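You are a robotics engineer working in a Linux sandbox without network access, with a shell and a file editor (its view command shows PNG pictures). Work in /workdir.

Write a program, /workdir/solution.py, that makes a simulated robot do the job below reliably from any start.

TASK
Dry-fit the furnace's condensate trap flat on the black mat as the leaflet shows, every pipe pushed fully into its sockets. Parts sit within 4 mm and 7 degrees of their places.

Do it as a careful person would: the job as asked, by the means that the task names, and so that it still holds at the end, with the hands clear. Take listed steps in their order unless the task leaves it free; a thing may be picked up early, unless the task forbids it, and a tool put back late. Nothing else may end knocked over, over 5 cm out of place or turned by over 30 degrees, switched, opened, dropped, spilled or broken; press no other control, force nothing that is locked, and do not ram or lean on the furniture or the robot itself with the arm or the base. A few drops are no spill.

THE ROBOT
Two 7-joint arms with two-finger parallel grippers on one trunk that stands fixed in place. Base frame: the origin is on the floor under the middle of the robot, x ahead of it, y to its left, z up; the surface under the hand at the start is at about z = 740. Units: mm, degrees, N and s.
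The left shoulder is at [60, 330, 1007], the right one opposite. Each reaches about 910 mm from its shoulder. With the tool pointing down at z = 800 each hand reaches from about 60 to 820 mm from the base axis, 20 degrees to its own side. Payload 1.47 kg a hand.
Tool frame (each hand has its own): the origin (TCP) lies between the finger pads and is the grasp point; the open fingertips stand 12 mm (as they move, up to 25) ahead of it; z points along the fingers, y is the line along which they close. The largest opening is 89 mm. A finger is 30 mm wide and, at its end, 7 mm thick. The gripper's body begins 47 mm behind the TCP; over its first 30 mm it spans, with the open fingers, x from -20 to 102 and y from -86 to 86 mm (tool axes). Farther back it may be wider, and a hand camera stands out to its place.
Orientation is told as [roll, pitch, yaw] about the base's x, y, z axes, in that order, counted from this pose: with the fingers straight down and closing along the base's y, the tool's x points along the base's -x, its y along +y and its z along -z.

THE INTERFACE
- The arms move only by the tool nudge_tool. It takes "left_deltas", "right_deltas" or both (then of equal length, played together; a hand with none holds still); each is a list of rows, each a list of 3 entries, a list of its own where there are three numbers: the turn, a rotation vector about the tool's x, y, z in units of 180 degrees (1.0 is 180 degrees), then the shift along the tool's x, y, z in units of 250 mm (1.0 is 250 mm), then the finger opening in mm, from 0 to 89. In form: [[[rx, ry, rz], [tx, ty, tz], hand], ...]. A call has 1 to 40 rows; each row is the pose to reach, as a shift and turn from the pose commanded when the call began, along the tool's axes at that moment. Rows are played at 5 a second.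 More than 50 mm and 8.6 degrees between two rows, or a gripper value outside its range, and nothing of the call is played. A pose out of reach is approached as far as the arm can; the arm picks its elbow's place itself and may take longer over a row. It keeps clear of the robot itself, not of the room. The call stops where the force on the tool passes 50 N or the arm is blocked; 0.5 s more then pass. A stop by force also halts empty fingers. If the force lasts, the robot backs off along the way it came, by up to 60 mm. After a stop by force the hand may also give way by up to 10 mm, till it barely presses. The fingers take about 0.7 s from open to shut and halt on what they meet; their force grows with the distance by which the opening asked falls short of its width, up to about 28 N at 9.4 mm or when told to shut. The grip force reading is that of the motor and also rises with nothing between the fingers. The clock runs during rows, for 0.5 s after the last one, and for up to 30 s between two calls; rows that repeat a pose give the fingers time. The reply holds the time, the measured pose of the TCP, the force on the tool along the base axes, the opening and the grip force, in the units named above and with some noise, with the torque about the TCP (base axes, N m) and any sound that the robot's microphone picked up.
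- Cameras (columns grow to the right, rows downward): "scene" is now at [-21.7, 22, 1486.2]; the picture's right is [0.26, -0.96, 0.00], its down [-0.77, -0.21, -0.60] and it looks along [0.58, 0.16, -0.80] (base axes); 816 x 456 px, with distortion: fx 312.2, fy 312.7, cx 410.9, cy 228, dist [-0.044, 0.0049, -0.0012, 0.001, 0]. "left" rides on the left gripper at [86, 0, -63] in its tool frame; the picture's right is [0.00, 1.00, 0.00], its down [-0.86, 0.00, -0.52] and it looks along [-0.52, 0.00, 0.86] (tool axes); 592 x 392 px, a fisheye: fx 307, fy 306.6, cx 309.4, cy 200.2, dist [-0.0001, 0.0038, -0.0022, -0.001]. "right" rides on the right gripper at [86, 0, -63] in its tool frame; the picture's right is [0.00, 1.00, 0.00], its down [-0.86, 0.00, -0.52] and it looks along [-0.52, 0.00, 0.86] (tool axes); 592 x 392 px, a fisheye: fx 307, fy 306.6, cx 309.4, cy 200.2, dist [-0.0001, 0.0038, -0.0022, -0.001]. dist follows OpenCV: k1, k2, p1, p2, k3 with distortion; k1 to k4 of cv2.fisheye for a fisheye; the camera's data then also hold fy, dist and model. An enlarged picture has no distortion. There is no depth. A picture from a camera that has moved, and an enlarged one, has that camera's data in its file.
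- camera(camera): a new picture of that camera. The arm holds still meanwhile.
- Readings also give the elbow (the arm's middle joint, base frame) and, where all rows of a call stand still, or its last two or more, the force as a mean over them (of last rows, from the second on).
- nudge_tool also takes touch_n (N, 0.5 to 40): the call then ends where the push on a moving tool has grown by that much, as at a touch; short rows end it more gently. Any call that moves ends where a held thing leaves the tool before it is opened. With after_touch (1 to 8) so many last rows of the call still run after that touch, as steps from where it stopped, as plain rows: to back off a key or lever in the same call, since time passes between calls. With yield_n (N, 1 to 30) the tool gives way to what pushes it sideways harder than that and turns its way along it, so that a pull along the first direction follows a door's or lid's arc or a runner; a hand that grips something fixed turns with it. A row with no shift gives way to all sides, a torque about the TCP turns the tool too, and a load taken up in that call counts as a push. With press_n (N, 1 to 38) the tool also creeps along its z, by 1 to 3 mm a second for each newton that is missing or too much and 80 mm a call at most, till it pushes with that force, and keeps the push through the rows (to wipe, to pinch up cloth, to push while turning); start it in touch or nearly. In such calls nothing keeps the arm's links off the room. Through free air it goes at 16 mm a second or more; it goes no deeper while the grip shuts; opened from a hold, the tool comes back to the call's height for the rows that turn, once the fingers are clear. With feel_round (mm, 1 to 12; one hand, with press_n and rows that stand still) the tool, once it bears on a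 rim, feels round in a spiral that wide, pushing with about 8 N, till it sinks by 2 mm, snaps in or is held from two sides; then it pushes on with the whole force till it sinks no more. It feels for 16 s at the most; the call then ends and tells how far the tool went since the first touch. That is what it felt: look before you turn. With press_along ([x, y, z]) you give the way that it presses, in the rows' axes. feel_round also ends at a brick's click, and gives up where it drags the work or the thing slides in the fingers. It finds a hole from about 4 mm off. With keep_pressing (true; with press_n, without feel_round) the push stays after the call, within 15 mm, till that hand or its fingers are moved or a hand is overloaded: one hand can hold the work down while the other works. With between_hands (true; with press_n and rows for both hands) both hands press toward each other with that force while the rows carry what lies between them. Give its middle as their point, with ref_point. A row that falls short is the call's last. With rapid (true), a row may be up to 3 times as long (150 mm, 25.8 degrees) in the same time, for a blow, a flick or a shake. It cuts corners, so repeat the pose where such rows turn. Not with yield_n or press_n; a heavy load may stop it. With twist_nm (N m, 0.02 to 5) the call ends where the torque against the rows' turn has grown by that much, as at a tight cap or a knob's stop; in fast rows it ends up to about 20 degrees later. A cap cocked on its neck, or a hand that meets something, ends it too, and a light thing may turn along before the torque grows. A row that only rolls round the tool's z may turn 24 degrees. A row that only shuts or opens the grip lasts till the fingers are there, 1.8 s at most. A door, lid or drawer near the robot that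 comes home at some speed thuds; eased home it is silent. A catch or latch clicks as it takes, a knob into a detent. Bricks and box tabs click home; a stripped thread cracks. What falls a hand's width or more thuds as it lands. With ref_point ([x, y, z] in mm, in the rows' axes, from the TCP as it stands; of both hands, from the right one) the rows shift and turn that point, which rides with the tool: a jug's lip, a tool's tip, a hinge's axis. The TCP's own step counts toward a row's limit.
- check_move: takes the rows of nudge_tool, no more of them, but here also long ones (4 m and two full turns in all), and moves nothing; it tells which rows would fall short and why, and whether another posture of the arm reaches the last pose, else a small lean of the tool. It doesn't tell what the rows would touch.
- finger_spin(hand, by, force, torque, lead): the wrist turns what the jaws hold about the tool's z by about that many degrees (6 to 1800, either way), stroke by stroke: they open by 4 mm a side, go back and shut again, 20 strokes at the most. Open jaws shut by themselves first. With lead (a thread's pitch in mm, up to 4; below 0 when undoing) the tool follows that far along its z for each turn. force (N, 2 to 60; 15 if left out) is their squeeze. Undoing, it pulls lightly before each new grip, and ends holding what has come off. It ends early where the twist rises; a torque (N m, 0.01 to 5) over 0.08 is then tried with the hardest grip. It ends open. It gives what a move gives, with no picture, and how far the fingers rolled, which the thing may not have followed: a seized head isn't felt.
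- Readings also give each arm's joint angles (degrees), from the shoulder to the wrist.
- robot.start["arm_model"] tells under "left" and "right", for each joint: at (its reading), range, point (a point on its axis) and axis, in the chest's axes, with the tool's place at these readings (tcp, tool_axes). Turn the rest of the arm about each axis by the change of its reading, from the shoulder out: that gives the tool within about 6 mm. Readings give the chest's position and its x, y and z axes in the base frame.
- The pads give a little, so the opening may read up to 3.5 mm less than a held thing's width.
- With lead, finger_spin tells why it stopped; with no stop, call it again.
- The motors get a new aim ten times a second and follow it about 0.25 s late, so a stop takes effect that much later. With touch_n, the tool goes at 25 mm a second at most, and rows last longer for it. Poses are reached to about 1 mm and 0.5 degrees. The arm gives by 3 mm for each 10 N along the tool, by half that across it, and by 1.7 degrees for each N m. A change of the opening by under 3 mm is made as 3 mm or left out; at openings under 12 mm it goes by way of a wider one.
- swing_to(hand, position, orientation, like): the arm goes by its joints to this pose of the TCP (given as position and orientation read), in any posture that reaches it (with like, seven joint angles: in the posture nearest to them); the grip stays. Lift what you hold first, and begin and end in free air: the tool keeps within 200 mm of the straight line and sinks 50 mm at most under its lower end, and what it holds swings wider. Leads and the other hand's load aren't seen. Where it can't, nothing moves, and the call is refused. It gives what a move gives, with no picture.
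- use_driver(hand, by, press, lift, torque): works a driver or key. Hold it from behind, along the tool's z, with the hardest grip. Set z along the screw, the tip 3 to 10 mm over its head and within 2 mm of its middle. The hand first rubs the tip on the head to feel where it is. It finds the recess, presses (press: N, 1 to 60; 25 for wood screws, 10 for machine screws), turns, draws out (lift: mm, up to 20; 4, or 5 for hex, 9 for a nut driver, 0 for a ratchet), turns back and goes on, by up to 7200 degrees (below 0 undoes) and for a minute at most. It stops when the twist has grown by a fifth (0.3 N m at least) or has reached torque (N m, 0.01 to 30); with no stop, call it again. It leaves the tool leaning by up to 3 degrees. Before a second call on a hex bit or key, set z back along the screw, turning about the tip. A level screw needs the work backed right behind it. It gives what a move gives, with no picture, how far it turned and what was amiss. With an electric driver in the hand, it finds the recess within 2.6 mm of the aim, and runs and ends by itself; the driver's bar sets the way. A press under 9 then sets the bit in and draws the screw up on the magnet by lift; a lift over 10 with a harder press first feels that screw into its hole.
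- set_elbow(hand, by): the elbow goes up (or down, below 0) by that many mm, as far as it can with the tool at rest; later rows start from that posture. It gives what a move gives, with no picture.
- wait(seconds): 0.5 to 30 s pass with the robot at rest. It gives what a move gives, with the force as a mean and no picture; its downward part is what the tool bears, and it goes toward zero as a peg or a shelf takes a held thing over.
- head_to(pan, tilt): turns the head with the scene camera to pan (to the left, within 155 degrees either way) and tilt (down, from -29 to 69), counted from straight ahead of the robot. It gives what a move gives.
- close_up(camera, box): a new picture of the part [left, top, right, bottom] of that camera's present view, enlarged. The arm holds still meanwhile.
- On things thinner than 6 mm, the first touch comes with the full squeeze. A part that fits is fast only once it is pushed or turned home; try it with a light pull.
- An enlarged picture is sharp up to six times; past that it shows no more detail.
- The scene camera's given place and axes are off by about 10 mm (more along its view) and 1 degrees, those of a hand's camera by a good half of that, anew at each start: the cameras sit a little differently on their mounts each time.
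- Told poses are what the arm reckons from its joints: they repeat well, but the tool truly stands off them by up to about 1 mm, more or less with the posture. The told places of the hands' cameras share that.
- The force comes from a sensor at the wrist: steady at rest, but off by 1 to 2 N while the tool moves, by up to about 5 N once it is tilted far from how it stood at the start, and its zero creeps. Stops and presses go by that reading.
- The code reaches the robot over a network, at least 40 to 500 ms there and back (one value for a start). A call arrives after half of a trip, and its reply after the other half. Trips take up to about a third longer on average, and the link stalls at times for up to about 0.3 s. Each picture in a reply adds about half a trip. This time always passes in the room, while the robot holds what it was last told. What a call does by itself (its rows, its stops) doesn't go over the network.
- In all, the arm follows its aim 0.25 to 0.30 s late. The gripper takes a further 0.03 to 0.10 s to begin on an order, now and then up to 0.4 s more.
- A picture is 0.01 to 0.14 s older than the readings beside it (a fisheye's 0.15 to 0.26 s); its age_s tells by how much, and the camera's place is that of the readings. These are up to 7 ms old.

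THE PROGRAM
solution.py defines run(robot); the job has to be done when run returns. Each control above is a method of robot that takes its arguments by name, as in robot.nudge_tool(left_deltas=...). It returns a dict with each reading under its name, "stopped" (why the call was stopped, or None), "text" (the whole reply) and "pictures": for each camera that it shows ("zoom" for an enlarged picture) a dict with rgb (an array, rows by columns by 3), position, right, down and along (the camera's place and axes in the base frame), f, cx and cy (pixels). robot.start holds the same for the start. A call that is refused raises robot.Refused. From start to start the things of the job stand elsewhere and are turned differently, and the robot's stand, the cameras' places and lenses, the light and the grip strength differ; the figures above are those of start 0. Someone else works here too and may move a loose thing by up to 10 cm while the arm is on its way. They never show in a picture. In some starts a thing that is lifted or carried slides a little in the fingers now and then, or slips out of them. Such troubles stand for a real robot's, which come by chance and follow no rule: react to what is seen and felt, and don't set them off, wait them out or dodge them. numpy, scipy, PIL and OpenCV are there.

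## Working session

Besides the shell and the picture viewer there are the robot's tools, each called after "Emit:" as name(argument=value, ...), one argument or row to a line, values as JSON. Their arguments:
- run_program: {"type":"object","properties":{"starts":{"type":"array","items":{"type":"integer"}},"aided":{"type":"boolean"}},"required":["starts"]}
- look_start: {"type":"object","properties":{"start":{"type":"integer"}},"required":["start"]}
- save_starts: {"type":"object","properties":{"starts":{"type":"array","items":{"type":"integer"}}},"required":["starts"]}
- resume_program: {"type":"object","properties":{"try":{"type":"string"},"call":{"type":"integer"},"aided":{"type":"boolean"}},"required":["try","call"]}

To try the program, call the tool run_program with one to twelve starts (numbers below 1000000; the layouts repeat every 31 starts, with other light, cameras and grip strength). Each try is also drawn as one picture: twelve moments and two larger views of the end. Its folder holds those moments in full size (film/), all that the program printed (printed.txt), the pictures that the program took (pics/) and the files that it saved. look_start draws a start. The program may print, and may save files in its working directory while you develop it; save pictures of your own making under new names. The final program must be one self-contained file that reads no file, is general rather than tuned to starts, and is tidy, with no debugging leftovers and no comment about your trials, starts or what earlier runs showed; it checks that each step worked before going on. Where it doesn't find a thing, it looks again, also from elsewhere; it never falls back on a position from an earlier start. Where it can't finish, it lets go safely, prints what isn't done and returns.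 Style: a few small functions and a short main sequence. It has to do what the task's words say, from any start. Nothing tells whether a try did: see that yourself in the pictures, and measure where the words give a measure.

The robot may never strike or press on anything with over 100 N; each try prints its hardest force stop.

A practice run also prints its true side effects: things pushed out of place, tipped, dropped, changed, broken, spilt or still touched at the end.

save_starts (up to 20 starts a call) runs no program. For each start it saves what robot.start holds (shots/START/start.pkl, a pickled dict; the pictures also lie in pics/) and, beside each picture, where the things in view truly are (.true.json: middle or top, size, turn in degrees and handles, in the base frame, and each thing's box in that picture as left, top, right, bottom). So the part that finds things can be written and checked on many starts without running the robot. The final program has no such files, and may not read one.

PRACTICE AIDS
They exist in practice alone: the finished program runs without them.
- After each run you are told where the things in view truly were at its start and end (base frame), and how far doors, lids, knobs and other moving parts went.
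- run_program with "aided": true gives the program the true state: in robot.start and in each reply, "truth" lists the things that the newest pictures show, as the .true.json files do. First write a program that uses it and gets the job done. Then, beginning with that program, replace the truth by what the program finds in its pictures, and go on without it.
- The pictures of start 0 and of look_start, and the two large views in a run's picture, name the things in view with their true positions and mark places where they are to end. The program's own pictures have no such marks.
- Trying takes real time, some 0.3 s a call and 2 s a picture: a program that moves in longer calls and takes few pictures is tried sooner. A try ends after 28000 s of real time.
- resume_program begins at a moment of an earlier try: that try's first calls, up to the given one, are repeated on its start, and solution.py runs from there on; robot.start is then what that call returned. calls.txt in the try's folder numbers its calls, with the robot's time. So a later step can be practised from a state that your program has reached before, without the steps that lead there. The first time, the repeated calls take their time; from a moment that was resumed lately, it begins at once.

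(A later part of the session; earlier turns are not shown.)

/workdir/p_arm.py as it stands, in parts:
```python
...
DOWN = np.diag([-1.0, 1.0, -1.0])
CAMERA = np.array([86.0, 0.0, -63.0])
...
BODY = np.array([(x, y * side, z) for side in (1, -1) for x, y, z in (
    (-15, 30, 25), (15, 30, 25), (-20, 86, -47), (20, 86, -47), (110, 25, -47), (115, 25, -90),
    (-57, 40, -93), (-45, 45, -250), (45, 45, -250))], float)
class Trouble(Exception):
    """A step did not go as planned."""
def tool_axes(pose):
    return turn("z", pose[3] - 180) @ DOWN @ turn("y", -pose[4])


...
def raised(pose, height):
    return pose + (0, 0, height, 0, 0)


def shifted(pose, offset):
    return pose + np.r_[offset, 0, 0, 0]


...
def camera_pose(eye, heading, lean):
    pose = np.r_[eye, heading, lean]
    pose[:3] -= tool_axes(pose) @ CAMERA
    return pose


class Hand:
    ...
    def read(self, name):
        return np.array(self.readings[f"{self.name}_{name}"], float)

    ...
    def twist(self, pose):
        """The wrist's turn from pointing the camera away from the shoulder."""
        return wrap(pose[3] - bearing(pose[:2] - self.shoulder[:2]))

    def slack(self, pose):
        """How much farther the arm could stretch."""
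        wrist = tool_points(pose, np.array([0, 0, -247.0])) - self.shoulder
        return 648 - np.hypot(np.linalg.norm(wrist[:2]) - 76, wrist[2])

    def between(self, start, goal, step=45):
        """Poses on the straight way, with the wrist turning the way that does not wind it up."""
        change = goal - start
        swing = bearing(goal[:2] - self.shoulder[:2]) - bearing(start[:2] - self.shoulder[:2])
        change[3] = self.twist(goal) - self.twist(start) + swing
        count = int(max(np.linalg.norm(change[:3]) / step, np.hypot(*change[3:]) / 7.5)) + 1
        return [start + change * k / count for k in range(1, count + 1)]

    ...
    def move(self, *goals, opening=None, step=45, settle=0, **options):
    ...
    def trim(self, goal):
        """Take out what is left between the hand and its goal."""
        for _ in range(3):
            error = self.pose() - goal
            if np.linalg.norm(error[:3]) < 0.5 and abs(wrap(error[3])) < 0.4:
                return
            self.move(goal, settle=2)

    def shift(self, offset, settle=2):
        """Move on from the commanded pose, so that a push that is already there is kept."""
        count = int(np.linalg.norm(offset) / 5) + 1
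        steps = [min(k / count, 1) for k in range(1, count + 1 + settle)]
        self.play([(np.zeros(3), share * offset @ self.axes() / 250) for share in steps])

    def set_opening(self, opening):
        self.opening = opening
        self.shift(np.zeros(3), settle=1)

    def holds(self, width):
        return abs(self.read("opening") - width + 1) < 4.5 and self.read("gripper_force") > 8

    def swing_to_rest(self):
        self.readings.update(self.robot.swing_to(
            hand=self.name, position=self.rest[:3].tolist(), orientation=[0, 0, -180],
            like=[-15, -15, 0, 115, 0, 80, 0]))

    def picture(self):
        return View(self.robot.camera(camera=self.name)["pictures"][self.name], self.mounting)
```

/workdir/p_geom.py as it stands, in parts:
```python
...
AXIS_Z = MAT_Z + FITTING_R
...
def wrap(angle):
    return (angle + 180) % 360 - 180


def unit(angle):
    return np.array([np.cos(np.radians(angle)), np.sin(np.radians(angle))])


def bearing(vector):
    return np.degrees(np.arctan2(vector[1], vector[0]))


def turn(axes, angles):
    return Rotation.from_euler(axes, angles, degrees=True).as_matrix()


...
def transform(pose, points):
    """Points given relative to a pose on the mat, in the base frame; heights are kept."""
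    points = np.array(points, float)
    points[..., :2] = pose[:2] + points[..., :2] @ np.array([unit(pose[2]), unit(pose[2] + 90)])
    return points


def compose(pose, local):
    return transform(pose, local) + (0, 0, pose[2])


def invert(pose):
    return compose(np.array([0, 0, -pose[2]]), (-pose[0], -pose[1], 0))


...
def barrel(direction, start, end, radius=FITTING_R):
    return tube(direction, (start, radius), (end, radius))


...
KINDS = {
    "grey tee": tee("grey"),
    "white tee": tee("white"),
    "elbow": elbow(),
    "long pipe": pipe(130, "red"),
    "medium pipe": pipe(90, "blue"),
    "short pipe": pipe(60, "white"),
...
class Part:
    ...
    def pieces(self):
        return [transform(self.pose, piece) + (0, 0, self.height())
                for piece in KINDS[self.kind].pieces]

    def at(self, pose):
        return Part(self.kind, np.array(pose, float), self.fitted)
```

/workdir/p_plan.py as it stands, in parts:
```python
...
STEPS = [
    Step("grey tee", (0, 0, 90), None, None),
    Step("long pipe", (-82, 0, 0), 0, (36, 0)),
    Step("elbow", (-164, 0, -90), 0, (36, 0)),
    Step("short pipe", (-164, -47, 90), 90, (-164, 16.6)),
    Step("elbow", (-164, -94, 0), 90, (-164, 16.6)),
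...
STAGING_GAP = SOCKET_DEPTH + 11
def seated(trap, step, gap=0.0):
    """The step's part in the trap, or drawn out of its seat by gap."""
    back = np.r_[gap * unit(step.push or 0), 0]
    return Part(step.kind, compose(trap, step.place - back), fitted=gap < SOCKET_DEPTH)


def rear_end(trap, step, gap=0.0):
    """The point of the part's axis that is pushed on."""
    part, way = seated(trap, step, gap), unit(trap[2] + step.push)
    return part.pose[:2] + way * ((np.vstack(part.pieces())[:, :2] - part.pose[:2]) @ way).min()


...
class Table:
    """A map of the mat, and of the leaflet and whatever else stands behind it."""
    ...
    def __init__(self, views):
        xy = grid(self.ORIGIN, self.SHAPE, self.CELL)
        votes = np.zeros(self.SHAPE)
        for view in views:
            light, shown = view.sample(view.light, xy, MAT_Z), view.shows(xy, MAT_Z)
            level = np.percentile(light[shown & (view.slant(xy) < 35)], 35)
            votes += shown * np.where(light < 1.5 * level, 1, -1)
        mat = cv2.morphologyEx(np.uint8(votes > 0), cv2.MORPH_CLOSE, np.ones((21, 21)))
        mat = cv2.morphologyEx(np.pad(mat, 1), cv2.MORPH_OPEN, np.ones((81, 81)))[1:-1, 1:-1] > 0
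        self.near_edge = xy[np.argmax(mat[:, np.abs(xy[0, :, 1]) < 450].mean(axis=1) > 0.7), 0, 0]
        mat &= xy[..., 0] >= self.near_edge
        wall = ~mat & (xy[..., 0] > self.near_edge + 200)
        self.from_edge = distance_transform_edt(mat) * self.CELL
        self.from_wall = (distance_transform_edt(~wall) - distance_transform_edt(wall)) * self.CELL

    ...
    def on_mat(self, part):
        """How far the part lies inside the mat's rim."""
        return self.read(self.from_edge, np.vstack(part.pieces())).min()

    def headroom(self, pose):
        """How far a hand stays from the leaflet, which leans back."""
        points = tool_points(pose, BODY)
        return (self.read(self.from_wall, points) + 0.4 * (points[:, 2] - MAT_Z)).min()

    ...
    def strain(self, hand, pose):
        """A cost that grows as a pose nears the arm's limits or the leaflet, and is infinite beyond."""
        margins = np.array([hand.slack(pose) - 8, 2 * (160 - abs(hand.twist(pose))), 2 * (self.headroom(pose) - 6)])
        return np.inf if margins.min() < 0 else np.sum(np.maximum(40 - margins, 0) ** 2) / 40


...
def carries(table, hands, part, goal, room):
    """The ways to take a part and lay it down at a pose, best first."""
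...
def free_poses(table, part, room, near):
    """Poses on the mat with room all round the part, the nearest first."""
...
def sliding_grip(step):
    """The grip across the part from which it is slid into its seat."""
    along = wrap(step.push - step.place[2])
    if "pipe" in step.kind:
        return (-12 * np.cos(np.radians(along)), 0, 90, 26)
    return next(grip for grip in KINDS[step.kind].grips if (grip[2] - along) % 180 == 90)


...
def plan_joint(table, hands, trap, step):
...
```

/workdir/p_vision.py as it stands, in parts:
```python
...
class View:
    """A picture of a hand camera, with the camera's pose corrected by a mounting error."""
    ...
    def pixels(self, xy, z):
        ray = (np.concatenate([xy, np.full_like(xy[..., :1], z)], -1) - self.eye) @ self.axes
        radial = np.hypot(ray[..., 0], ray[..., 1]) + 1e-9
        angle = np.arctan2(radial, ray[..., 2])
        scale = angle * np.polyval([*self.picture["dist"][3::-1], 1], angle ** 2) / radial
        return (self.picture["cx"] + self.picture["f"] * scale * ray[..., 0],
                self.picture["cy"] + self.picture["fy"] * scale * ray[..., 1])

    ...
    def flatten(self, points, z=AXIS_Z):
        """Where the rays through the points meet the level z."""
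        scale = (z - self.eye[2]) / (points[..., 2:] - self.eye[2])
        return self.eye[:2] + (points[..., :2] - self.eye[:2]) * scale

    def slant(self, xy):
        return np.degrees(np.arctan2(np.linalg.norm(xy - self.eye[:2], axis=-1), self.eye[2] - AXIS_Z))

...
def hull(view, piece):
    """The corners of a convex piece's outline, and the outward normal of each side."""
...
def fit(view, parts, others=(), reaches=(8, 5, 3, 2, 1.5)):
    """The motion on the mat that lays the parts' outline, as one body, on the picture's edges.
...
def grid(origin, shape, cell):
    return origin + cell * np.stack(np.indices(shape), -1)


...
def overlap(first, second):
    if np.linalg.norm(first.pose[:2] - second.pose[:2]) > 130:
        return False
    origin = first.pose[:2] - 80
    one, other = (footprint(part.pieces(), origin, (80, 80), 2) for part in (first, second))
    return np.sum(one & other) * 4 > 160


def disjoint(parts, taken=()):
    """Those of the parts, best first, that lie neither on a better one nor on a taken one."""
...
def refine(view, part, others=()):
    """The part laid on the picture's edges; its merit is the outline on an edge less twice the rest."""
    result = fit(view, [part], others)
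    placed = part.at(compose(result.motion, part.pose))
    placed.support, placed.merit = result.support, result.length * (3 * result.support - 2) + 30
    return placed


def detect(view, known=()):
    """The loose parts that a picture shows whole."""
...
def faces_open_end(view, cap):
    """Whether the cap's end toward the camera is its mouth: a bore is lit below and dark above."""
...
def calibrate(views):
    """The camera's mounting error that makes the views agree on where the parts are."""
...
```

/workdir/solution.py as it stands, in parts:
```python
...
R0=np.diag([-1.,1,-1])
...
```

View /workdir/tmp/m.png

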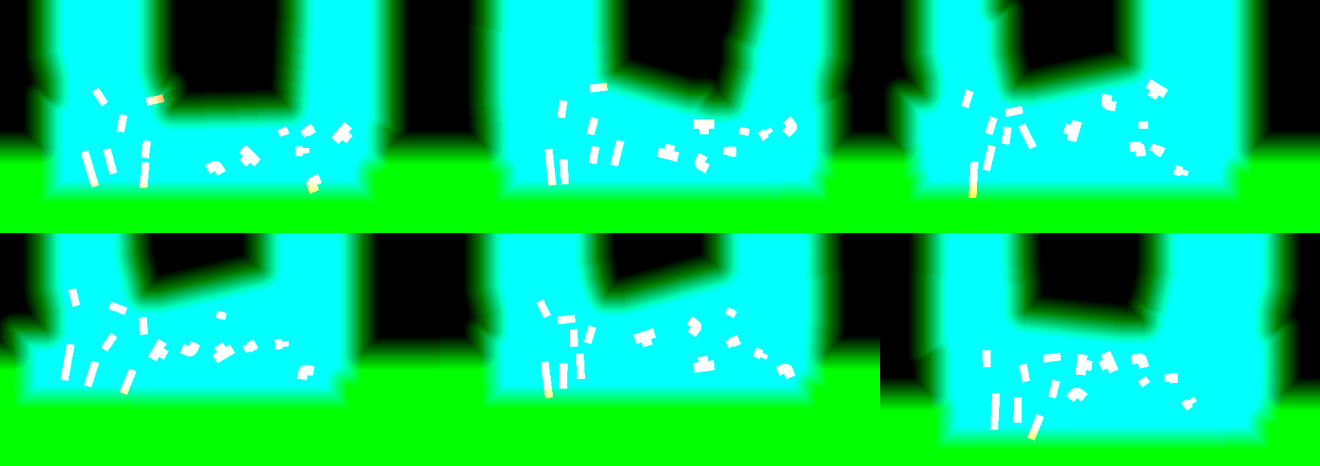

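```bash
cd /workdir; sed -i 's/np.uint8(votes > 0)/np.uint8(votes >= 0)/' p_plan.py
cat > p_job.py <<'E'
# ---------------------------------------------------------------- moving about and looking

LIFT = 45.0
CLEAR_Z = 812.0
CLOSE_UP, OVERVIEW = 180.0, 340.0
PRESS_N = 41.0
SURVEY = [((580, 430, 1120), 90, -20), ((580, 230, 1120), 90, -20), ((560, 280, 1080), 0, -15),
          ((580, 370, 1080), -90, -12), ((580, 90, 1120), -90, -20)]


class Cell:
    """The robot's hands, and what is known of the table, the loose parts and the trap."""

    def __init__(self, robot):
        readings = dict(robot.start)
        self.hands = [Hand(robot, readings, name) for name in ("left", "right")]
        self.table = None
        self.loose = []
        self.site = self.trap = None
        self.done = 0

    def fitted(self):
        return [seated(self.trap, step) for step in STEPS[:self.done]]

    def others(self, part):
        return self.fitted() + [other for other in self.loose if other is not part]

    def note(self, views, known=()):
        """Bring the list of loose parts up to date with these pictures."""
        known = [*self.fitted(), *known]
        kept = [part for part in self.loose if not any(view.holds(part, 30) for view in views)]
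        seen = [part for view in views for part in detect(view, known) if self.table.on_mat(part) > 0]
        self.loose = kept + disjoint(seen, known + kept)


def travel(cell, hand, goal, step=45, settle=0, opening=None):
    """Go to a pose above the parts, round the leaflet if it is in the way."""
    if hand.pose()[2] < CLEAR_Z - 6:
        hand.move(raised(hand.pose(), CLEAR_Z - hand.pose()[2]), step=25)
    start = hand.pose()
    for limit in (np.inf, *range(800, 399, -50)):
        route = [start, *(np.r_[min(pose[0], limit), pose[1:]] for pose in (start, goal)), goal]
        if all(cell.table.headroom(pose) > 4 for pose in hand.between(*route[1:3], 20)[:-1]):
            break
    stops = [pose for before, pose in zip(route, route[1:]) if not np.array_equal(before, pose)]
    hand.move(*stops, opening=opening, step=step, settle=settle)


def park(cell, hand):
    if np.linalg.norm(hand.read("position") - hand.rest[:3]) > 20:
        travel(cell, hand, hand.rest)


def take_turn(cell, hand):
    park(cell, next(other for other in cell.hands if other is not hand))


def lower(hand, pose):
    """Come down on a pose from above, slowly enough to stop at anything in the way."""
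    hand.move(pose, touch_n=12)
    if hand.read("position")[2] - pose[2] > 4:
        raise Trouble(f"the {hand.name} hand met something on its way down")


def look(cell, hand, spot, heading, height=CLOSE_UP, aside=25.0, swings=range(-165, 181, 15)):
    """A picture of a spot, from the camera's heading or the nearest to it that the arm can manage."""
    poses = [(abs(swing) / 3 + extra, camera_pose(np.r_[spot + aside * unit(heading + swing), AXIS_Z + height],
                                                  heading + swing, lean))
             for swing in swings for lean, extra in ((-15, 0), (-5, 10), (-25, 10))]
    cost, pose = min(((cost + cell.table.strain(hand, pose), pose) for cost, pose in poses), key=lambda way: way[0])
    if np.isinf(cost):
        raise Trouble(f"the {hand.name} hand cannot get a view")
    take_turn(cell, hand)
    travel(cell, hand, pose, settle=5, opening=89)
    return hand.picture()


def overview(hand):
    views = []
    for (x, y, z), heading, lean in SURVEY:
        hand.move(camera_pose((x, y * hand.side, z), heading * hand.side, lean), settle=5, opening=89)
        views.append(hand.picture())
    hand.move(hand.rest)
    return views


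def survey(cell):
    """Map the table and the parts, and find how each hand's camera sits."""
    views = {hand: overview(hand) for hand in cell.hands}
    for hand in cell.hands:
        hand.mounting = calibrate(views[hand])
    every = [view for own in views.values() for view in own]
    cell.table = Table(every)
    cell.note(every)
    for hand in cell.hands:
        mark = min(cell.loose, key=lambda part: np.linalg.norm(part.pose[:2] - (500, 250 * hand.side)))
        views[hand] += [look(cell, hand, mark.pose[:2], heading) for heading in (90, 0, -90)]
        hand.mounting = calibrate(views[hand])


def examine(cell, hand, part, heading):
    """The part as it lies now, seen from close by."""
    for height in (CLOSE_UP, OVERVIEW, CLOSE_UP, OVERVIEW, CLOSE_UP):
        cell.note([look(cell, hand, part.pose[:2], heading, height)])
        same = [(np.linalg.norm(other.pose[:2] - part.pose[:2]), other) for other in cell.loose if other.kind == part.kind]
        distance, nearest = min(same, key=lambda entry: entry[0], default=(np.inf, None))
        if distance < 40 and height == CLOSE_UP:
            return orient_cap(cell, hand, nearest) if part.kind == "cap" else nearest
        if height == OVERVIEW:
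            if distance > 250:
                break
            part = nearest
    raise Trouble(f"the {part.kind} is not where it was")


def orient_cap(cell, hand, cap):
    """The cap's outline is much the same either way round, so look into one of its ends."""
    view = look(cell, hand, cap.pose[:2], cap.pose[2], 160, aside=125, swings=(0, 180, 20, -20, 160, 200))
    seen = refine(view, cap, cell.others(cap))
    mouth_faces_camera = (view.eye[:2] - cap.pose[:2]) @ unit(cap.pose[2]) < 0
    if faces_open_end(view, seen) != mouth_faces_camera:
        cap.pose[2] += 180
    return cap


# ---------------------------------------------------------------- fetching

def grasp(hand, width):
    hand.set_opening(width - 12)
    if not hand.holds(width):
        raise Trouble(f"the {hand.name} hand did not get a grip")


def carry(cell, part, goal, way):
    hand = way.hand
    take_turn(cell, hand)
    travel(cell, hand, raised(way.pick, LIFT), opening=min(way.width + 12, 89))
    lower(hand, way.pick)
    grasp(hand, way.width)
    hand.move(raised(way.pick, LIFT), step=20)
    travel(cell, hand, raised(way.place, LIFT), step=35)
    lower(hand, raised(way.place, 0.5))
    hand.trim(raised(way.place, 0.5))
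    if not hand.holds(way.width):
        raise Trouble(f"the {part.kind} slipped out")
    part.pose = goal.copy()
    hand.set_opening(min(way.width + 12, 89))
    hand.move(raised(way.place, LIFT), step=25)


def route(cell, part, goals):
    """The next pose to lay the part at, and how: at a goal if possible, else on the way to one."""
    table, room = cell.table, cell.table.room(cell.others(part))
    for goal in goals:
        for way in carries(table, cell.hands, part, goal, room)[:1]:
            return goal, way, True
    for stop in islice(free_poses(table, part, room, (part.pose[:2] + 2 * goals[0][:2]) / 3), 300):
        if carries(table, cell.hands, part.at(stop), goals[0], room):
            for way in carries(table, cell.hands, part, stop, room)[:1]:
                return stop, way, False
    raise Trouble(f"no way to take hold of the {part.kind}")


def bring(cell, part, goals):
    """Lay the part at one of these poses."""
    for _ in range(3):
        _, way, _ = route(cell, part, goals)
        part = examine(cell, way.hand, part, way.pick[3])
        pose, way, arrived = route(cell, part, goals)
        carry(cell, part, pose, way)
        if arrived:
            return part
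    raise Trouble(f"the {part.kind} did not get to its place")


def lane(trap, step):
    """Points that cover the space which a step needs for its part and the fingers."""
    if step.push is None:
        return transform(trap, grid(np.array([-60, -50]), (25, 23), 5).reshape(-1, 2))
    start = rear_end(trap, step, STAGING_GAP + 30)
    length = np.linalg.norm(transform(trap, step.backstop) - start) + 55
    return transform(np.r_[start, trap[2] + step.push], grid(np.array([0, -55]), (int(length / 5), 23), 5).reshape(-1, 2))


def in_the_way(cell, points):
    return [part for part in cell.loose if cell.table.room([part])(points) < 2]


def set_aside(cell, part):
    """Lay a part where none of the steps needs the space."""
    lanes = np.vstack([lane(cell.site, step) for step in STEPS])
    room = cell.table.room(cell.others(part))
    poses = (pose for pose in free_poses(cell.table, part, room, part.pose[:2])
             if np.linalg.norm(lanes - pose[:2], axis=1).min() > 75)
    bring(cell, part, list(islice(poses, 20)))


def stage(cell, step):
    """Clear the step's lane and lay its part there, in front of the seat."""
    goal = seated(cell.trap, step, STAGING_GAP if cell.done else 0).pose
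    for _ in range(8):
        blocking = in_the_way(cell, lane(cell.trap, step))
        stock = [part for part in blocking + cell.loose if part.kind == step.kind]
        if not stock:
            search(cell, step.kind)
            continue
        part = min(stock, key=lambda part: (part not in blocking, np.linalg.norm(part.pose[:2] - goal[:2])))
        blocking = [other for other in blocking if other is not part]
        if not blocking:
            return bring(cell, part, [goal])
        set_aside(cell, blocking[0])
    raise Trouble(f"no room for the {step.kind}")


def search(cell, kind):
    """Look over the whole mat again."""
    for hand in cell.hands:
        park(cell, hand)
    cell.note([view for hand in cell.hands for view in overview(hand)])
    if not any(part.kind == kind for part in cell.loose):
        raise Trouble(f"no {kind} is to be seen")


# ---------------------------------------------------------------- joining

def measure(cell, joint):
    """Find the trap and the step's part; the part's offset from its seat: out, aside and turned."""
    step = joint.step
    seat = seated(cell.trap, step)
    way = unit(cell.trap[2] + step.push)
    rear = rear_end(cell.trap, step, STAGING_GAP)
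    length = 2 * (seat.pose[:2] - rear_end(cell.trap, step)) @ way + STAGING_GAP + 55
    view = look(cell, joint.pusher, rear + way * length / 2, cell.trap[2] + step.push + joint.flip,
                max(CLOSE_UP, 1.1 * length))
    whole = fit(view, cell.fitted(), [seated(cell.trap, step, 10)], (12, 8, 5, 3, 2, 1.5))
    if whole.support < 0.7:
        raise Trouble("the trap is not where it was")
    cell.trap = compose(whole.motion, cell.trap)
    part = max((refine(view, seated(cell.trap, step, gap), cell.fitted()) for gap in range(0, 43, 7)),
               key=lambda part: part.merit)
    there = part.support > 0.75 and view.holds(part, 45)
    cell.note([view], [part] if there else [])
    if not there:
        return None, None
    seat, push = seated(cell.trap, step).pose, cell.trap[2] + step.push
    offset = seat[:2] - part.pose[:2]
    return part, np.array([offset @ unit(push), offset @ unit(push + 90), wrap(seat[2] - part.pose[2])])


def slide_in(cell, joint, part, gap):
    """Grip the part, set the other hand behind the trap, and slide the part into its seat."""
    step, pusher, holder, trap = joint.step, joint.pusher, joint.holder, cell.trap
    way, width = unit(trap[2] + step.push), sliding_grip(step)[3]
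    grip = joint.grip(part, trap)
    travel(cell, pusher, raised(grip, LIFT), opening=width + 12)
    lower(pusher, grip)
    pusher.trim(grip)
    hold = joint.hold(trap, 2)
    room = np.clip(260 - np.linalg.norm(hold[:2] - grip[:2]), 0, 70)
    travel(cell, holder, shifted(raised(hold, LIFT), room * way), opening=14)
    holder.move(raised(joint.hold(trap, 5), LIFT))
    lower(holder, joint.hold(trap, 5))
    holder.move(hold)
    grasp(pusher, width)
    rise = pusher.read("position")[2] - grip[2] + AXIS_Z - part.height() + 0.3
    level = raised(joint.grip(part.at(seated(trap, step, gap).pose), trap), rise)
    pusher.move(level, settle=2)
    pusher.trim(level)
    home = shifted(level, (gap + 2) * way)
    pusher.move(shifted(home, 2 * way), touch_n=8)
    if (home[:2] - pusher.read("position")[:2]) @ way > 6:
        raise Trouble(f"the {step.kind} caught on the rim")
    cell.trap = trap + np.r_[2 * way, 0]


def press_home(cell, joint):
    """Let go, get behind the part and push on its end, firmly enough for any of the joints."""
    step, pusher = joint.step, joint.pusher
    way = np.r_[unit(cell.trap[2] + step.push), 0]
    start = joint.push(cell.trap, 5)
    pusher.set_opening(sliding_grip(step)[3] + 12)
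    here = pusher.pose()
    pusher.move(shifted(here, ((start - here)[:3] @ way - 8) * way[:2]), step=20)
    pusher.move(start, opening=0 if step.kind == "barb" else 14, settle=4)
    pusher.trim(start)
    zero, gone, force = pusher.read("wrist_force"), 0.0, np.zeros(3)
    while -force @ way < PRESS_N and gone < 70:
        advance = np.clip((PRESS_N + 2 + force @ way) / 3.3, 1, 12)
        pusher.shift(advance * way + (0, 0, 0.1 * force[2]))
        gone += advance
        force = pusher.read("wrist_force") - zero
    pusher.shift(-gone * way)
    if -force @ way < PRESS_N:
        raise Trouble(f"the {step.kind} gave no resistance")


def tug(cell, joint):
    """Pull lightly on the part: the whole trap comes along if it is fast. This also recentres the trap."""
    step, pusher, holder = joint.step, joint.pusher, joint.holder
    way, width = unit(cell.trap[2] + step.push), sliding_grip(step)[3]
    holder.move(joint.hold(cell.trap, 6))
    holder.move(raised(joint.hold(cell.trap, 6), LIFT))
    holder.move(shifted(holder.pose(), np.clip(260 - np.linalg.norm((holder.pose() - pusher.pose())[:2]), 0, 70) * way))
    park(cell, holder)
    grip = joint.grip(seated(cell.trap, step), cell.trap)
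    pusher.move(shifted(grip, ((pusher.pose() - grip)[:2] @ way - 8) * way), opening=width + 14, settle=2)
    pusher.move(grip, step=15)
    grasp(pusher, width)
    pull = np.clip((cell.trap - cell.site)[:2] @ way, 6, 35) if cell.done > 1 else 6
    pusher.move(shifted(pusher.pose(), -pull * way), step=3)
    pusher.set_opening(width + 12)
    cell.trap = cell.trap - np.r_[pull * way, 0]


def join(cell, step):
    """One go at a step, from wherever its part is; true if it ends fast in its seat."""
    joint = plan_joint(cell.table, cell.hands, cell.trap, step)
    part, offset = measure(cell, joint)
    if part is None or abs(offset[1]) > 6 or abs(offset[2]) > 10:
        cell.loose += [part] if part else []
        return False
    slide_in(cell, joint, part, offset[0])
    press_home(cell, joint)
    tug(cell, joint)
    part, offset = measure(cell, joint)
    return part is not None and (np.abs(offset) < (2.5, 2.5, 5)).all()


def let_go(cell):
    """Open both hands where they are and lift them clear."""
    for hand in cell.hands:
        hand.set_opening(min(hand.read("opening") + 12, 89))
    for hand in cell.hands:
        park(cell, hand)


def run(robot):
    cell = Cell(robot)
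    for hand in cell.hands:
        hand.swing_to_rest()
    survey(cell)
    cell.site = np.array([max(cell.table.near_edge + 200, 520), 45, 0])
    cell.trap = np.array([max(cell.table.near_edge + 232, 520), 45, 0])
    try:
        for step in STEPS:
            stage(cell, step)
            cell.loose = [part for part in cell.loose if not overlap(part, seated(cell.trap, step, STAGING_GAP if cell.done else 0))]
            if cell.done and not join(cell, step):
                raise Trouble("not seated")
            cell.done += 1
    except Trouble as trouble:
        print(f"Not done: {trouble}.")
    let_go(cell)
E
cat > p_dev.py <<'E'


# ================= development shim (not part of the final program)
import builtins, pickle, traceback, time as _time
np.set_printoptions(precision=1,suppress=True,linewidth=200)
_log=open('log.txt','w');_calls=open('trace.txt','w');_S={'truth':{},'n':0,'t':0,'views':[],'last':None}
def log(*a): builtins.print(f"[{_S['n']} t{_S['t']:.0f}]",*a,file=_log);_log.flush()
def print(*a): log('PRINT',*a);builtins.print(*a)
def _tpart(t):
    n=t['name'];c=np.array(t['centre'][:2]);y=t['yaw']
    if 'tee' in n: p=Part(n.split()[0]+' tee',np.r_[c-9.7*unit(y),y])
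    elif 'elbow' in n: p=Part('elbow',np.r_[c-9.7*(unit(y)+unit(y+90)),y])
    elif 'pipe' in n: p=Part(n.split()[0]+' pipe',np.r_[c,y+90])
    elif 'cap' in n: p=Part('cap',np.r_[c,y+90])
    elif 'adapter' in n: p=Part('adapter',np.r_[c+10.5*unit(y),y+180])
    elif 'barb' in n: p=Part('barb',np.r_[c-12*unit(y),y])
    else: return None
    p.raw=t;return p
def _true(part):
    T=[p for p in map(_tpart,_S['last'] or []) if p and p.kind==part.kind]
    if not T: return '(no truth)'
    t=min(T,key=lambda t:np.linalg.norm(t.pose[:2]-part.pose[:2]));e=part.pose-t.pose;tw=KINDS[part.kind].twin;e[2]=(e[2]+tw/2)%tw-tw/2
    return f"err{e} z{t.raw['centre'][2]} tilt{t.raw['tilt']}"
class _Spy:
    def __init__(s,r): s.r=r;s.start=r.start;s.Refused=r.Refused
    def __getattr__(s,name):
        def call(**k):
            _S['n']+=1
            r=getattr(s.r,name)(**k)
            if 'time_s' in r: _S['t']=r['time_s']
            if r.get('truth') is not None and name in('camera','close_up'): _S['last']=r['truth']
            if name=='nudge_tool':
                h='left' if 'left_deltas' in k else 'right';o='right' if h=='left' else 'left'
                builtins.print(_S['n'],r['time_s'],h[0],len(k[h+'_deltas']),r[h+'_position'],r[h+'_orientation'],'F',r[h+'_wrist_force'],'M',r[h+'_moment'],'o',r[h+'_opening'],r[h+'_gripper_force'],'|',r[o+'_position'],r[o+'_wrist_force'],'q',np.round(r[h+'_joint angles']).astype(int).tolist(),file=_calls)
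                ex=[l for l in r['text'].split('\n') if l and not l.startswith(('time_s','left_','right_','chest','head','truth'))]
                if ex: log('  reply:',' / '.join(ex)[:260])
            else: builtins.print(_S['n'],name,file=_calls)
            _calls.flush();return r
        return call
def _wrap(name,after=None,before=None):
    f=globals()[name]
    def g(*a,**k):
        if before: before(*a,**k)
        try: r=f(*a,**k)
        except Trouble as t:
            if not getattr(t,'logged',0): log('TROUBLE in',name,t);t.logged=1
            raise
        if after: after(r,*a,**k)
        return r
    globals()[name]=g
def _seen(v,cell,*a,**k):
    _S['views'].append(dict(n=_S['n'],picture=v.picture,mounting=a[0].mounting,truth=_S['last'],trap=cell.trap,done=cell.done,loose=[(p.kind,p.pose) for p in cell.loose]))
_wrap('look',_seen)
_wrap('survey',lambda r,c:log('survey edge',c.table.near_edge,len(c.loose),'parts',[h.mounting for h in c.hands]))
_wrap('examine',lambda p,c,h,*a:log(' examine',h.name[0],p.kind,p.pose,'s%.2f'%p.support,_true(p)))
_wrap('carry',None,lambda c,p,g,w:log(' carry',w.hand.name[0],p.kind,'w',w.width,w.pick,'->',w.place))
_wrap('stage',None,lambda c,s:log('STEP',c.done,s.kind))
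_wrap('search',None,lambda c,*a:log('SEARCH',a))
_wrap('plan_joint',lambda j,*a:log(' joint',j.pusher.name[0],j[3:]))
_wrap('measure',lambda r,c,j:log(' measure trap',c.trap,'offset',r[1],r[0] and 's%.2f '%r[0].support+_true(r[0]),'host',_true(c.fitted()[-1])))
for _n in('slide_in','press_home','tug'): _wrap(_n,(lambda n:lambda r,c,j,*a:log(' ',n,'ok'))(_n))
_run=run
def run(robot):
    try: _run(_Spy(robot))
    except Exception: log(traceback.format_exc());raise
    finally: pickle.dump(_S['views'],open('views.pkl','wb'));log('END')
E
cat > build.sh <<'E'
#!/bin/sh
cd /workdir; cat p_geom.py p_vision.py p_arm.py p_plan.py p_job.py > solution.py
[ "$1" = dev ] && cat p_dev.py >> solution.py
[ -n "$2" ] && cat "$2" >> solution.py
python3 -m py_compile solution.py && wc -l solution.py
E
chmod +x build.sh; ./build.sh dev
```

```text
1124 solution.py
```

Emit:
run_program(
  starts=[4,14],
  aided=true,
)

```text
start 4: the program crashed; ended at 7 s after 2 calls; force stops 0; side effects: none; picture: runs/011_start4/film.png
truly, at the start (base frame, mm): grey trap tee middle [737.0, -203.0, 757.0], turned 149.0 degrees; long drain pipe middle [412.0, 459.0, 753.0], turned -93.0 degrees; trap elbow middle [694.0, -33.0, 757.0], turned -100.0 degrees; short drain pipe middle [574.0, 338.0, 753.0], turned -97.0 degrees; trap elbow middle [525.0, -138.0, 757.0], turned 97.0 degrees; medium drain pipe middle [492.0, 402.0, 753.0], turned -103.0 degrees; white trap tee middle [593.0, 101.0, 757.0], turned 74.0 degrees; medium drain pipe middle [571.0, 263.0, 753.0], turned -63.0 degrees; short drain pipe middle [610.0, 394.0, 753.0], turned -108.0 degrees; hose barb middle [442.0, -297.0, 757.0], turned -108.0 degrees; short drain pipe middle [708.0, 481.0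, 753.0], turned -108.0 degrees; cleanout cap middle [612.0, -159.0, 757.0], turned -89.0 degrees; short drain pipe middle [662.0, 311.0, 753.0], turned 12.0 degrees; threaded adapter middle [522.0, -209.0, 757.0], turned -118.0 degrees
truly, at the end (base frame, mm): grey trap tee middle [737.0, -203.0, 757.0], turned 149.0 degrees; long drain pipe middle [412.0, 459.0, 753.0], turned -93.0 degrees; trap elbow middle [694.0, -33.0, 757.0], turned -100.0 degrees; short drain pipe middle [574.0, 338.0, 753.0], turned -97.0 degrees; trap elbow middle [525.0, -138.0, 757.0], turned 97.0 degrees; medium drain pipe middle [492.0, 402.0, 753.0], turned -103.0 degrees; white trap tee middle [593.0, 101.0, 757.0], turned 74.0 degrees; medium drain pipe middle [571.0, 263.0, 753.0], turned -63.0 degrees; short drain pipe middle [610.0, 394.0, 753.0], turned -108.0 degrees; hose barb middle [442.0, -297.0, 757.0], turned -108.0 degrees; short drain pipe middle [708.0, 481.0, 753.0], turned -108.0 degrees; cleanout cap middle [612.0, -159.0, 757.0], turned -89.0 degrees; short drain pipe middle [662.0, 311.0, 753.0], turned 12.0 degrees; threaded adapter middle [522.0, -209.0, 757.0], turned -118.0 degrees
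Traceback (most recent call last):
  File "solution.py", line 1122, in run
    try: _run(_Spy(robot))
         ~~~~^^^^^^^^^^^^^
  File "solution.py", line 1046, in run
    survey(cell)
    ~~~~~~^^^^^^
  File "solution.py", line 1102, in g
    try: r=f(*a,**k)
           ~^^^^^^^^
  File "solution.py", line 794, in survey
    views = {hand: overview(hand) for hand in cell.hands}
                   ~~~~~~~~^^^^^^
  File "solution.py", line 786, in overview
    hand.move(camera_pose((x, y * hand.side, z), heading * hand.side, lean), settle=5, opening=89)
              ~~~~~~~~~~~^^^^^^^^^^^^^^^^^^^^^^^^^^^^^^^^^^^^^^^^^^^^^^^^^^
  File "solution.py", line 440, in camera_pose
    pose[:3] -= tool_axes(pose) @ CAMERA
numpy._core._exceptions._UFuncOutputCastingError: Cannot cast ufunc 'subtract' output from dtype('float64') to dtype('int64') with casting rule 'same_kind'

start 14: the program crashed; ended at 7 s after 2 calls; force stops 0; side effects: none; picture: runs/011_start14/film.png
truly, at the start (base frame, mm): grey trap tee middle [587.0, 56.0, 757.0], turned -96.0 degrees; long drain pipe middle [417.0, 380.0, 753.0], turned -93.0 degrees; trap elbow middle [478.0, 83.0, 757.0], turned 140.0 degrees; short drain pipe middle [499.0, 165.0, 753.0], turned -104.0 degrees; trap elbow middle [602.0, -146.0, 757.0], turned 103.0 degrees; medium drain pipe middle [422.0, 298.0, 753.0], turned -91.0 degrees; white trap tee middle [594.0, -28.0, 757.0], turned 114.0 degrees; medium drain pipe middle [360.0, 233.0, 753.0], turned -112.0 degrees; short drain pipe middle [558.0, 273.0, 753.0], turned -79.0 degrees; hose barb middle [449.0, -328.0, 757.0], turned -54.0 degrees; short drain pipe middle [609.0, 411.0, 753.0], turned -89.0 degrees; cleanout cap middle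 [526.0, -162.0, 757.0], turned -54.0 degrees; short drain pipe middle [614.0, 173.0, 753.0], turned 7.0 degrees; threaded adapter middle [539.0, -260.0, 757.0], turned -91.0 degrees
truly, at the end (base frame, mm): grey trap tee middle [587.0, 56.0, 757.0], turned -96.0 degrees; long drain pipe middle [417.0, 380.0, 753.0], turned -93.0 degrees; trap elbow middle [478.0, 83.0, 757.0], turned 140.0 degrees; short drain pipe middle [499.0, 165.0, 753.0], turned -104.0 degrees; trap elbow middle [602.0, -146.0, 757.0], turned 103.0 degrees; medium drain pipe middle [422.0, 298.0, 753.0], turned -91.0 degrees; white trap tee middle [594.0, -28.0, 757.0], turned 114.0 degrees; medium drain pipe middle [360.0, 233.0, 753.0], turned -112.0 degrees; short drain pipe middle [558.0, 273.0, 753.0], turned -79.0 degrees; hose barb middle [449.0, -328.0, 757.0], turned -54.0 degrees; short drain pipe middle [609.0, 411.0, 753.0], turned -89.0 degrees; cleanout cap middle [526.0, -162.0, 757.0], turned -54.0 degrees; short drain pipe middle [614.0, 173.0, 753.0], turned 7.0 degrees; threaded adapter middle [539.0, -260.0, 757.0], turned -91.0 degrees
Traceback (most recent call last):
  File "solution.py", line 1122, in run
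    try: _run(_Spy(robot))
         ~~~~^^^^^^^^^^^^^
  File "solution.py", line 1046, in run
    survey(cell)
    ~~~~~~^^^^^^
  File "solution.py", line 1102, in g
    try: r=f(*a,**k)
           ~^^^^^^^^
  File "solution.py", line 794, in survey
    views = {hand: overview(hand) for hand in cell.hands}
                   ~~~~~~~~^^^^^^
  File "solution.py", line 786, in overview
    hand.move(camera_pose((x, y * hand.side, z), heading * hand.side, lean), settle=5, opening=89)
              ~~~~~~~~~~~^^^^^^^^^^^^^^^^^^^^^^^^^^^^^^^^^^^^^^^^^^^^^^^^^^
  File "solution.py", line 440, in camera_pose
    pose[:3] -= tool_axes(pose) @ CAMERA
numpy._core._exceptions._UFuncOutputCastingError: Cannot cast ufunc 'subtract' output from dtype('float64') to dtype('int64') with casting rule 'same_kind'
```

```bash
cd /workdir; sed -i 's/    pose = np.r_\[eye, heading, lean\]/    pose = np.r_[eye, heading, lean].astype(float)/' p_arm.py; ./build.sh dev
cat > tmp/mock.py <<'E'
"""offline mock: python3 mock.py SEED [trouble probability]; logs in tmp/mock/SEED"""
import sys,os,pickle,numpy as np,cv2
seed=int(sys.argv[1]);PT=float(sys.argv[2]) if len(sys.argv)>2 else 0
os.makedirs(f'/workdir/tmp/mock/{seed}',exist_ok=True);os.chdir(f'/workdir/tmp/mock/{seed}')
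exec(compile(open('/workdir/solution.py').read(),'/workdir/solution.py','exec'))
rng=np.random.default_rng(seed)
COL={'white':(225,225,220),'grey':(130,130,130),'orange':(220,120,60),'red':(225,225,220),'blue':(225,225,220)}
class Mock:
    class Refused(Exception): pass
    def __init__(s):
        s.edge=rng.uniform(280,430);s.foot=np.array([s.edge+rng.uniform(345,480),rng.uniform(-100,260),rng.uniform(-20,20)])
        s.parts=[];s.t=0
        for st in STEPS:
            for _ in range(9999):
                y=rng.uniform(130,560) if 'pipe' in st.kind else rng.uniform(-475,250)
                far=230 if st.kind in('long pipe','medium pipe') else 420
                p=Part(st.kind,np.array([s.edge+rng.uniform(55,far),y,rng.uniform(-180,180)]));P=np.vstack(p.pieces())
                if P[:,0].min()>s.edge+12 and s.leaf(P).min()>25 and min(np.hypot(p.pose[0]-60,p.pose[1]-330*k) for k in(1,-1))<805 and all(s.dist(p,o)>22 for o in s.parts): break
            s.parts.append(p);p.group=[p]
        s.H={h:dict(p=np.array([400.,300*k,1000]),R=tool_axes([0,0,0,0,0]),o=89.,held=None,F=np.zeros(3),m=np.r_[rng.normal(0,4,2),rng.normal(0,6),rng.normal(0,.4,3)]) for h,k in(('left',1),('right',-1))}
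        s.start=s.reply()
    def dense(s,p):
        out=[]
        for q in p.pieces():
            c=cv2.convexHull(q[:,:2].astype(np.float32))[:,0];c=np.vstack([c,c[:1]]);e=np.r_[0,np.cumsum(np.linalg.norm(np.diff(c,axis=0),axis=1))];a=np.arange(0,e[-1],1.)
            out.append(np.c_[np.interp(a,e,c[:,0]),np.interp(a,e,c[:,1])])
        return np.vstack(out)
    def dist(s,a,b):
        if np.linalg.norm(a.pose[:2]-b.pose[:2])>200: return 99
        return np.linalg.norm(s.dense(a)[::3,None]-s.dense(b)[::3],axis=2).min() if not overlap(a,b) else 0
    def leaf(s,P):
        q=transform(invert(s.foot),P);d=-q[:,0]+0.5*(P[:,2]-740);return np.where(P[:,2]>1010,99,np.maximum(d,np.abs(q[:,1])-210))
    def reply(s,stopped=None):
        r={'time_s':round(s.t,1),'stopped':stopped,'text':stopped or ''}
        for h,H in s.H.items():
            r.update({h+'_position':H['p'].round(1).tolist(),h+'_orientation':Rotation.from_matrix(H['R']@DOWN).as_euler('xyz',degrees=True).round(1).tolist(),h+'_wrist_force':H['F'].round(1).tolist(),h+'_moment':[0,0,0],h+'_opening':round(H['o'],1),h+'_gripper_force':28 if H['held'] else 0,h+'_joint angles':[0]})
        return r
    def swing_to(s,hand,position,orientation,like=None):
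        s.H[hand].update(p=np.array(position,float),R=turn('xyz',orientation)@DOWN);s.t+=3;return s.reply()
    def wait(s,seconds): s.t+=seconds;return s.reply()
    def flat(s,H): return np.r_[H['p'][:2],bearing(H['R'][:,1])+90]
    def shove(s,p,D):
        for q in p.group: q.pose=compose(D,q.pose)
    def nudge_tool(s,touch_n=None,**k):
        h=list(k)[0].split('_')[0];rows=k[h+'_deltas'];H=s.H[h];O=s.H['left' if h=='right' else 'right'];p0,R0=H['p'].copy(),H['R'].copy();assert 1<=len(rows)<=40;s.t+=0.7
        for r,t,o in rows:
            assert 0<=o<=89;R=R0@Rotation.from_rotvec(np.array(r)*np.pi).as_matrix();p=p0+R0@np.array(t)*250
            assert np.linalg.norm(p-H['p'])<50.5 and Rotation.from_matrix(H['R'].T@R).magnitude()<np.radians(8.7),'row too long'
            a=s.flat(H);s.t+=0.2 if not touch_n else max(.2,np.linalg.norm(p-H['p'])/25);z0=H['p'][2];H['p'],H['R']=p,R;b=s.flat(H)
            B=p+BODY@R.T;hand=Hand(None,s.reply(),h);ps=hand.pose()
            if s.leaf(B).min()<0: log('MOCK leaflet hit',h,ps)
            if hand.slack(ps)<0 or abs(hand.twist(ps))>165: log('MOCK out of reach',h,ps)
            if np.linalg.norm(B[:,None]-(O['p']+BODY@O['R'].T),axis=2).min()<6 or np.linalg.norm(p-O['p'])<75: log('MOCK hands close',h,ps)
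            if H['held'] and o<H['o']:
                s.shove(H['held'],compose(b,invert(a)))
                if p[2]>800 and rng.random()<PT/25:
                    q=H['held'];q.pose=q.pose+np.r_[rng.normal(0,15,2),rng.normal(0,20)];H['held']=None;H['o']=o;s.free(q);log('MOCK slip out',q.kind);return s.reply('the held thing left the tool')
                continue
            if H['held']: s.free(H['held'],False)
            H['held']=None;low=p[2]<790
            if z0>850>=p[2] and rng.random()<PT/2:
                q=min(s.parts,key=lambda q:np.linalg.norm(q.pose[:2]-p[:2]))
                if len(q.group)==1 and all(s.dist(q,u)>1 for u in s.parts if u is not q): q.pose=q.pose+np.r_[rng.uniform(30,100)*unit(rng.uniform(0,360)),rng.normal(0,20)];s.free(q);log('MOCK moved',q.kind)
            spot=p[:2]-R[:2,2]*(p[2]-755)/R[2,2];loc=invert(np.r_[spot,b[2]])
            for q in s.parts if low else ():
                P=transform(loc,s.dense(q));P=P[np.abs(P[:,0])<14]
                if not len(P): continue
                lo,hi=P[:,1].min(),P[:,1].max()
                if touch_n and z0>=790 and ((np.abs(P[:,1])>H['o']/2)&(np.abs(P[:,1])<H['o']/2+7)).any():
                    H['p'][2]=797;log('MOCK landed on',q.kind);return s.reply('touch')
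                if o<hi-lo and -H['o']/2-1<lo and hi<H['o']/2+1 and hi-lo>15 and o<H['o']:
                    H['held']=q;H['o']=hi-lo-1;s.shove(q,np.r_[-(lo+hi)/2*unit(b[2]+90),0]);break
            if not H['held']: H['o']=o
            H['F']=np.zeros(3)
            if low and O['p'][2]<790 and H['o']<21 and O['o']<21:
                w=(O['p']-p)[:2];w=unit(round(bearing(w)/90)*90)
                line=[q for q in s.parts if abs((q.pose[:2]-p[:2])@[-w[1],w[0]])<12 and 0<(q.pose[:2]-p[:2])@w<(O['p']-p)[:2]@w]
                if len(line)>1:
                    d=np.vstack([s.dense(q) for q in line])@w;pen=d.max()-d.min()+30-(O['p']-p)[:2]@w
                    H['F']=-np.r_[w,0]*max(pen,0)*2
                    if pen*2>34 and rng.random()>PT:
                        G=list({id(u):u for q in line for u in q.group}.values())
                        for u in G: u.group=G
                    push=p[:2]@w+15-d.min();s.lim=max(pen,0)
                    if push>0 and pen<=0:
                        for u in {id(u):u for q in line for u in q.group}.values(): u.pose=u.pose+np.r_[push*w,0]
        return s.reply()
    def free(s,q,fix=True):
        for _ in range(200 if fix else 0):
            P=np.vstack(q.pieces())
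            if P[:,0].min()>s.edge+8 and s.leaf(P).min()>15 and all(s.dist(q,u)>1 for u in s.parts if u is not q): return
            q.pose=q.pose+np.r_[rng.normal(0,8,2)+0.03*(np.array([s.edge+200,0])-q.pose[:2]),0]
    def camera(s,camera):
        H=s.H[camera];R=H['R'];s.t+=.4
        pic=dict(position=H['p']+R@CAMERA,right=R@[0,1,0],down=R@[-.857,0,-.515],along=R@[-.515,0,.857],f=307,fy=306.6,cx=309.4,cy=200.2,dist=[0,0,0,0],rgb=np.zeros((392,592,3),np.uint8))
        v=View(pic,H['m']);im=np.full((392*2,592*2,3),(150,130,100),np.uint8)
        def poly(P,col):
            c,r=v.pixels(v.flatten(P,740),740);cv2.fillPoly(im,[np.round((np.c_[c,r]*2+.5)*16).astype(np.int32)],col,cv2.LINE_AA,4)
        def loop(C): return np.vstack([np.linspace(a,b,60) for a,b in zip(C,np.roll(C,-1,0))])
        poly(loop(np.array([(s.edge,-600,740),(1100,-600,740),(1100,720,740),(s.edge,720,740)],float)),(55,55,56))
        top=min(265,v.eye[2]-740-30);poly(loop(transform(s.foot,[(0,-210,740),(0,210,740),(top/2,210,740+top),(top/2,-210,740+top)])),(200,200,200))
        T=[]
        for q in sorted(s.parts,key=lambda q:-v.slant(q.pose[:2])):
            k=KINDS[q.kind];q.fitted=len(q.group)>1
            if v.slant(q.pose[:2])>65: continue
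            for P,col in [(P,COL[k.colour]) for P in q.pieces()]+([(transform(q.pose,barrel(0,-7,7,13))+(0,0,q.height()),{'red':(200,85,78),'blue':(80,110,190)}[k.colour])] if k.colour in('red','blue') else []):
                c=hull(v,P)[0];c=loop(c)[::12];poly(np.c_[c,np.full(len(c),AXIS_Z)],col)
            T.append(q)
        pic['rgb']=np.clip(cv2.resize(im,(592,392),interpolation=cv2.INTER_AREA)+rng.normal(0,2,(392,592,3)),0,255).astype(np.uint8);s.view=v
        return {'pictures':{camera:pic},'truth':T,'text':''}
robot=Mock()
def _tpart(q): p=q.at(q.pose);p.raw={'centre':[0,0,0],'tilt':0};return p
def faces_open_end(view,cap):
    t=[q for q in robot.parts if q.kind=='cap'][0];return (view.eye[:2]-t.pose[:2])@unit(t.pose[2])<0
run(robot)
G=robot.parts[0];trap=compose(G.pose,invert(np.array(STEPS[0].place,float)));E=[]
for st in STEPS:
    w=seated(trap,st);q=min((q for q in robot.parts if q.kind==st.kind),key=lambda q:np.linalg.norm(q.pose[:2]-w.pose[:2]));tw=KINDS[q.kind].twin
    E.append(np.linalg.norm(q.pose[:2]-w.pose[:2])<12 and abs((q.pose[2]-w.pose[2]+tw/2)%tw-tw/2)<7)
L=open('log.txt').read()
builtins.print('MOCK',seed,'OK' if all(E) and len(G.group)==14 else 'FAIL',len(G.group),'t%.0f'%robot.t,'edge %.0f'%robot.edge,robot.foot,{k:L.count(k) for k in('leaflet hit','out of reach','hands close','landed','slip out','moved','TROUBLE','SEARCH',' carry') if k in L})
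E
cd tmp; export OMP_NUM_THREADS=1; (time python3 mock.py 1) 2>&1 | tail -12 & python3 mock.py 2 2>&1 | tail; wait; tail -12 mock/1/log.txt | cut -c1-220
```

```text
1124 solution.py
Not done: not seated.
MOCK 2 FAIL 2 t207 edge 319 [704.5 193.1 -16.3] {'leaflet hit': 1, 'out of reach': 4, ' carry': 3}
Not done: not seated.
MOCK 1 FAIL 2 t250 edge 357 [830.1 -48.1  17.9] {' carry': 5}

real	0m56.454s
user	0m55.537s
sys	0m0.510s
[72 t154]  examine l adapter [489.   82.1 119.3] s0.99 err[-0. -0.  0.] z0 tilt0
[72 t154]  carry l adapter w 33 [489.   82.1 767.  299.3   0. ] -> [417.5 200.  767.  254.2   0. ]
[82 t172]  examine l long pipe [508.  305.9   9.9] s1.00 err[ 0. -0.  0.] z0 tilt0
[82 t172]  carry l long pipe w 26 [508.  305.9 767.5   9.9   0. ] -> [477.5  45.  767.5   0.    0. ]
[90 t186]  joint r (180, 8, 0, 180, 0)
[93 t195]  measure trap [589.4  45.    0.1] offset [30.  -0.2  0.1] s1.00 err[ 0. -0. -0.] z0 tilt0 host err[-0.1 -0.   0. ] z0 tilt0
[102 t211]   slide_in ok
[111 t226]   press_home ok
[120 t238]   tug ok
[123 t242]  measure trap [585.1  45.    0.1] offset [-4.   0.  -0.1] s1.00 err[ 0.  0. -0.] z0 tilt0 host err[ 0. -0.  0.] z0 tilt0
[123 t242] PRINT Not done: not seated.
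[126 t250] END
```

```bash
cd /workdir/tmp; grep -B1 MOCK mock/2/log.txt | cut -c1-160 | head -12; python3 - <<'E'
s=open('mock.py').read()
s=s.replace("""                        for u in G: u.group=G
""","""                        new=[u for u in G if u not in s.parts[0].group];st=STEPS[len(G)-1]
                        if new:
                            want=seated(compose(s.parts[0].pose,invert(np.array(STEPS[0].place,float))),st);tw=KINDS[st.kind].twin
                            if len(new)>1 or new[0].kind!=st.kind or np.linalg.norm(new[0].pose[:2]-want.pose[:2])>9 or abs((new[0].pose[2]-want.pose[2]+tw/2)%tw-tw/2)>8: log('MOCK bad latch',new[0].pose,want.pose);continue
                            new[0].pose=want.pose
                        for u in G: u.group=G
""")
open('mock.py','w').write(s)
E
export OMP_NUM_THREADS=1; python3 mock.py 1 2>&1 | tail -8 & python3 mock.py 3 2>&1 | tail -8; wait; tail -4 mock/1/log.txt | cut -c1-220
```

```text
[70 t146]  measure trap [552.  45.  -0.] offset [30.1  0.   0. ] s1.00 err[-0.  0. -0.] z0 tilt0 host err[ 0.1 -0.  -0.1] z0 tilt0
[73 t150] MOCK out of reach right [649.7  45.1 814.6 180.   -9. ]
[73 t150] MOCK leaflet hit right [676.9  45.2 814.6 180.   -9. ]
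[73 t150] MOCK out of reach right [676.9  45.2 814.6 180.   -9. ]
[74 t156] MOCK out of reach right [643.6  45.  814.5 180.   -9. ]
--
[88 t180]   press_home ok
[91 t182] MOCK out of reach right [647.   45.  814.5 180.   -9. ]
Not done: the left hand did not get a grip.
MOCK 3 FAIL 12 t995 edge 293 [669.8 188.5   3.3] {'leaflet hit': 1, 'hands close': 24, 'TROUBLE': 1, ' carry': 15}
Not done: the left hand did not get a grip.
MOCK 1 FAIL 12 t960 edge 357 [830.1 -48.1  17.9] {'hands close': 24, 'TROUBLE': 1, ' carry': 15}
[518 t943]   press_home ok
[525 t953] TROUBLE in tug the left hand did not get a grip
[525 t953] PRINT Not done: the left hand did not get a grip.
[529 t960] END
```

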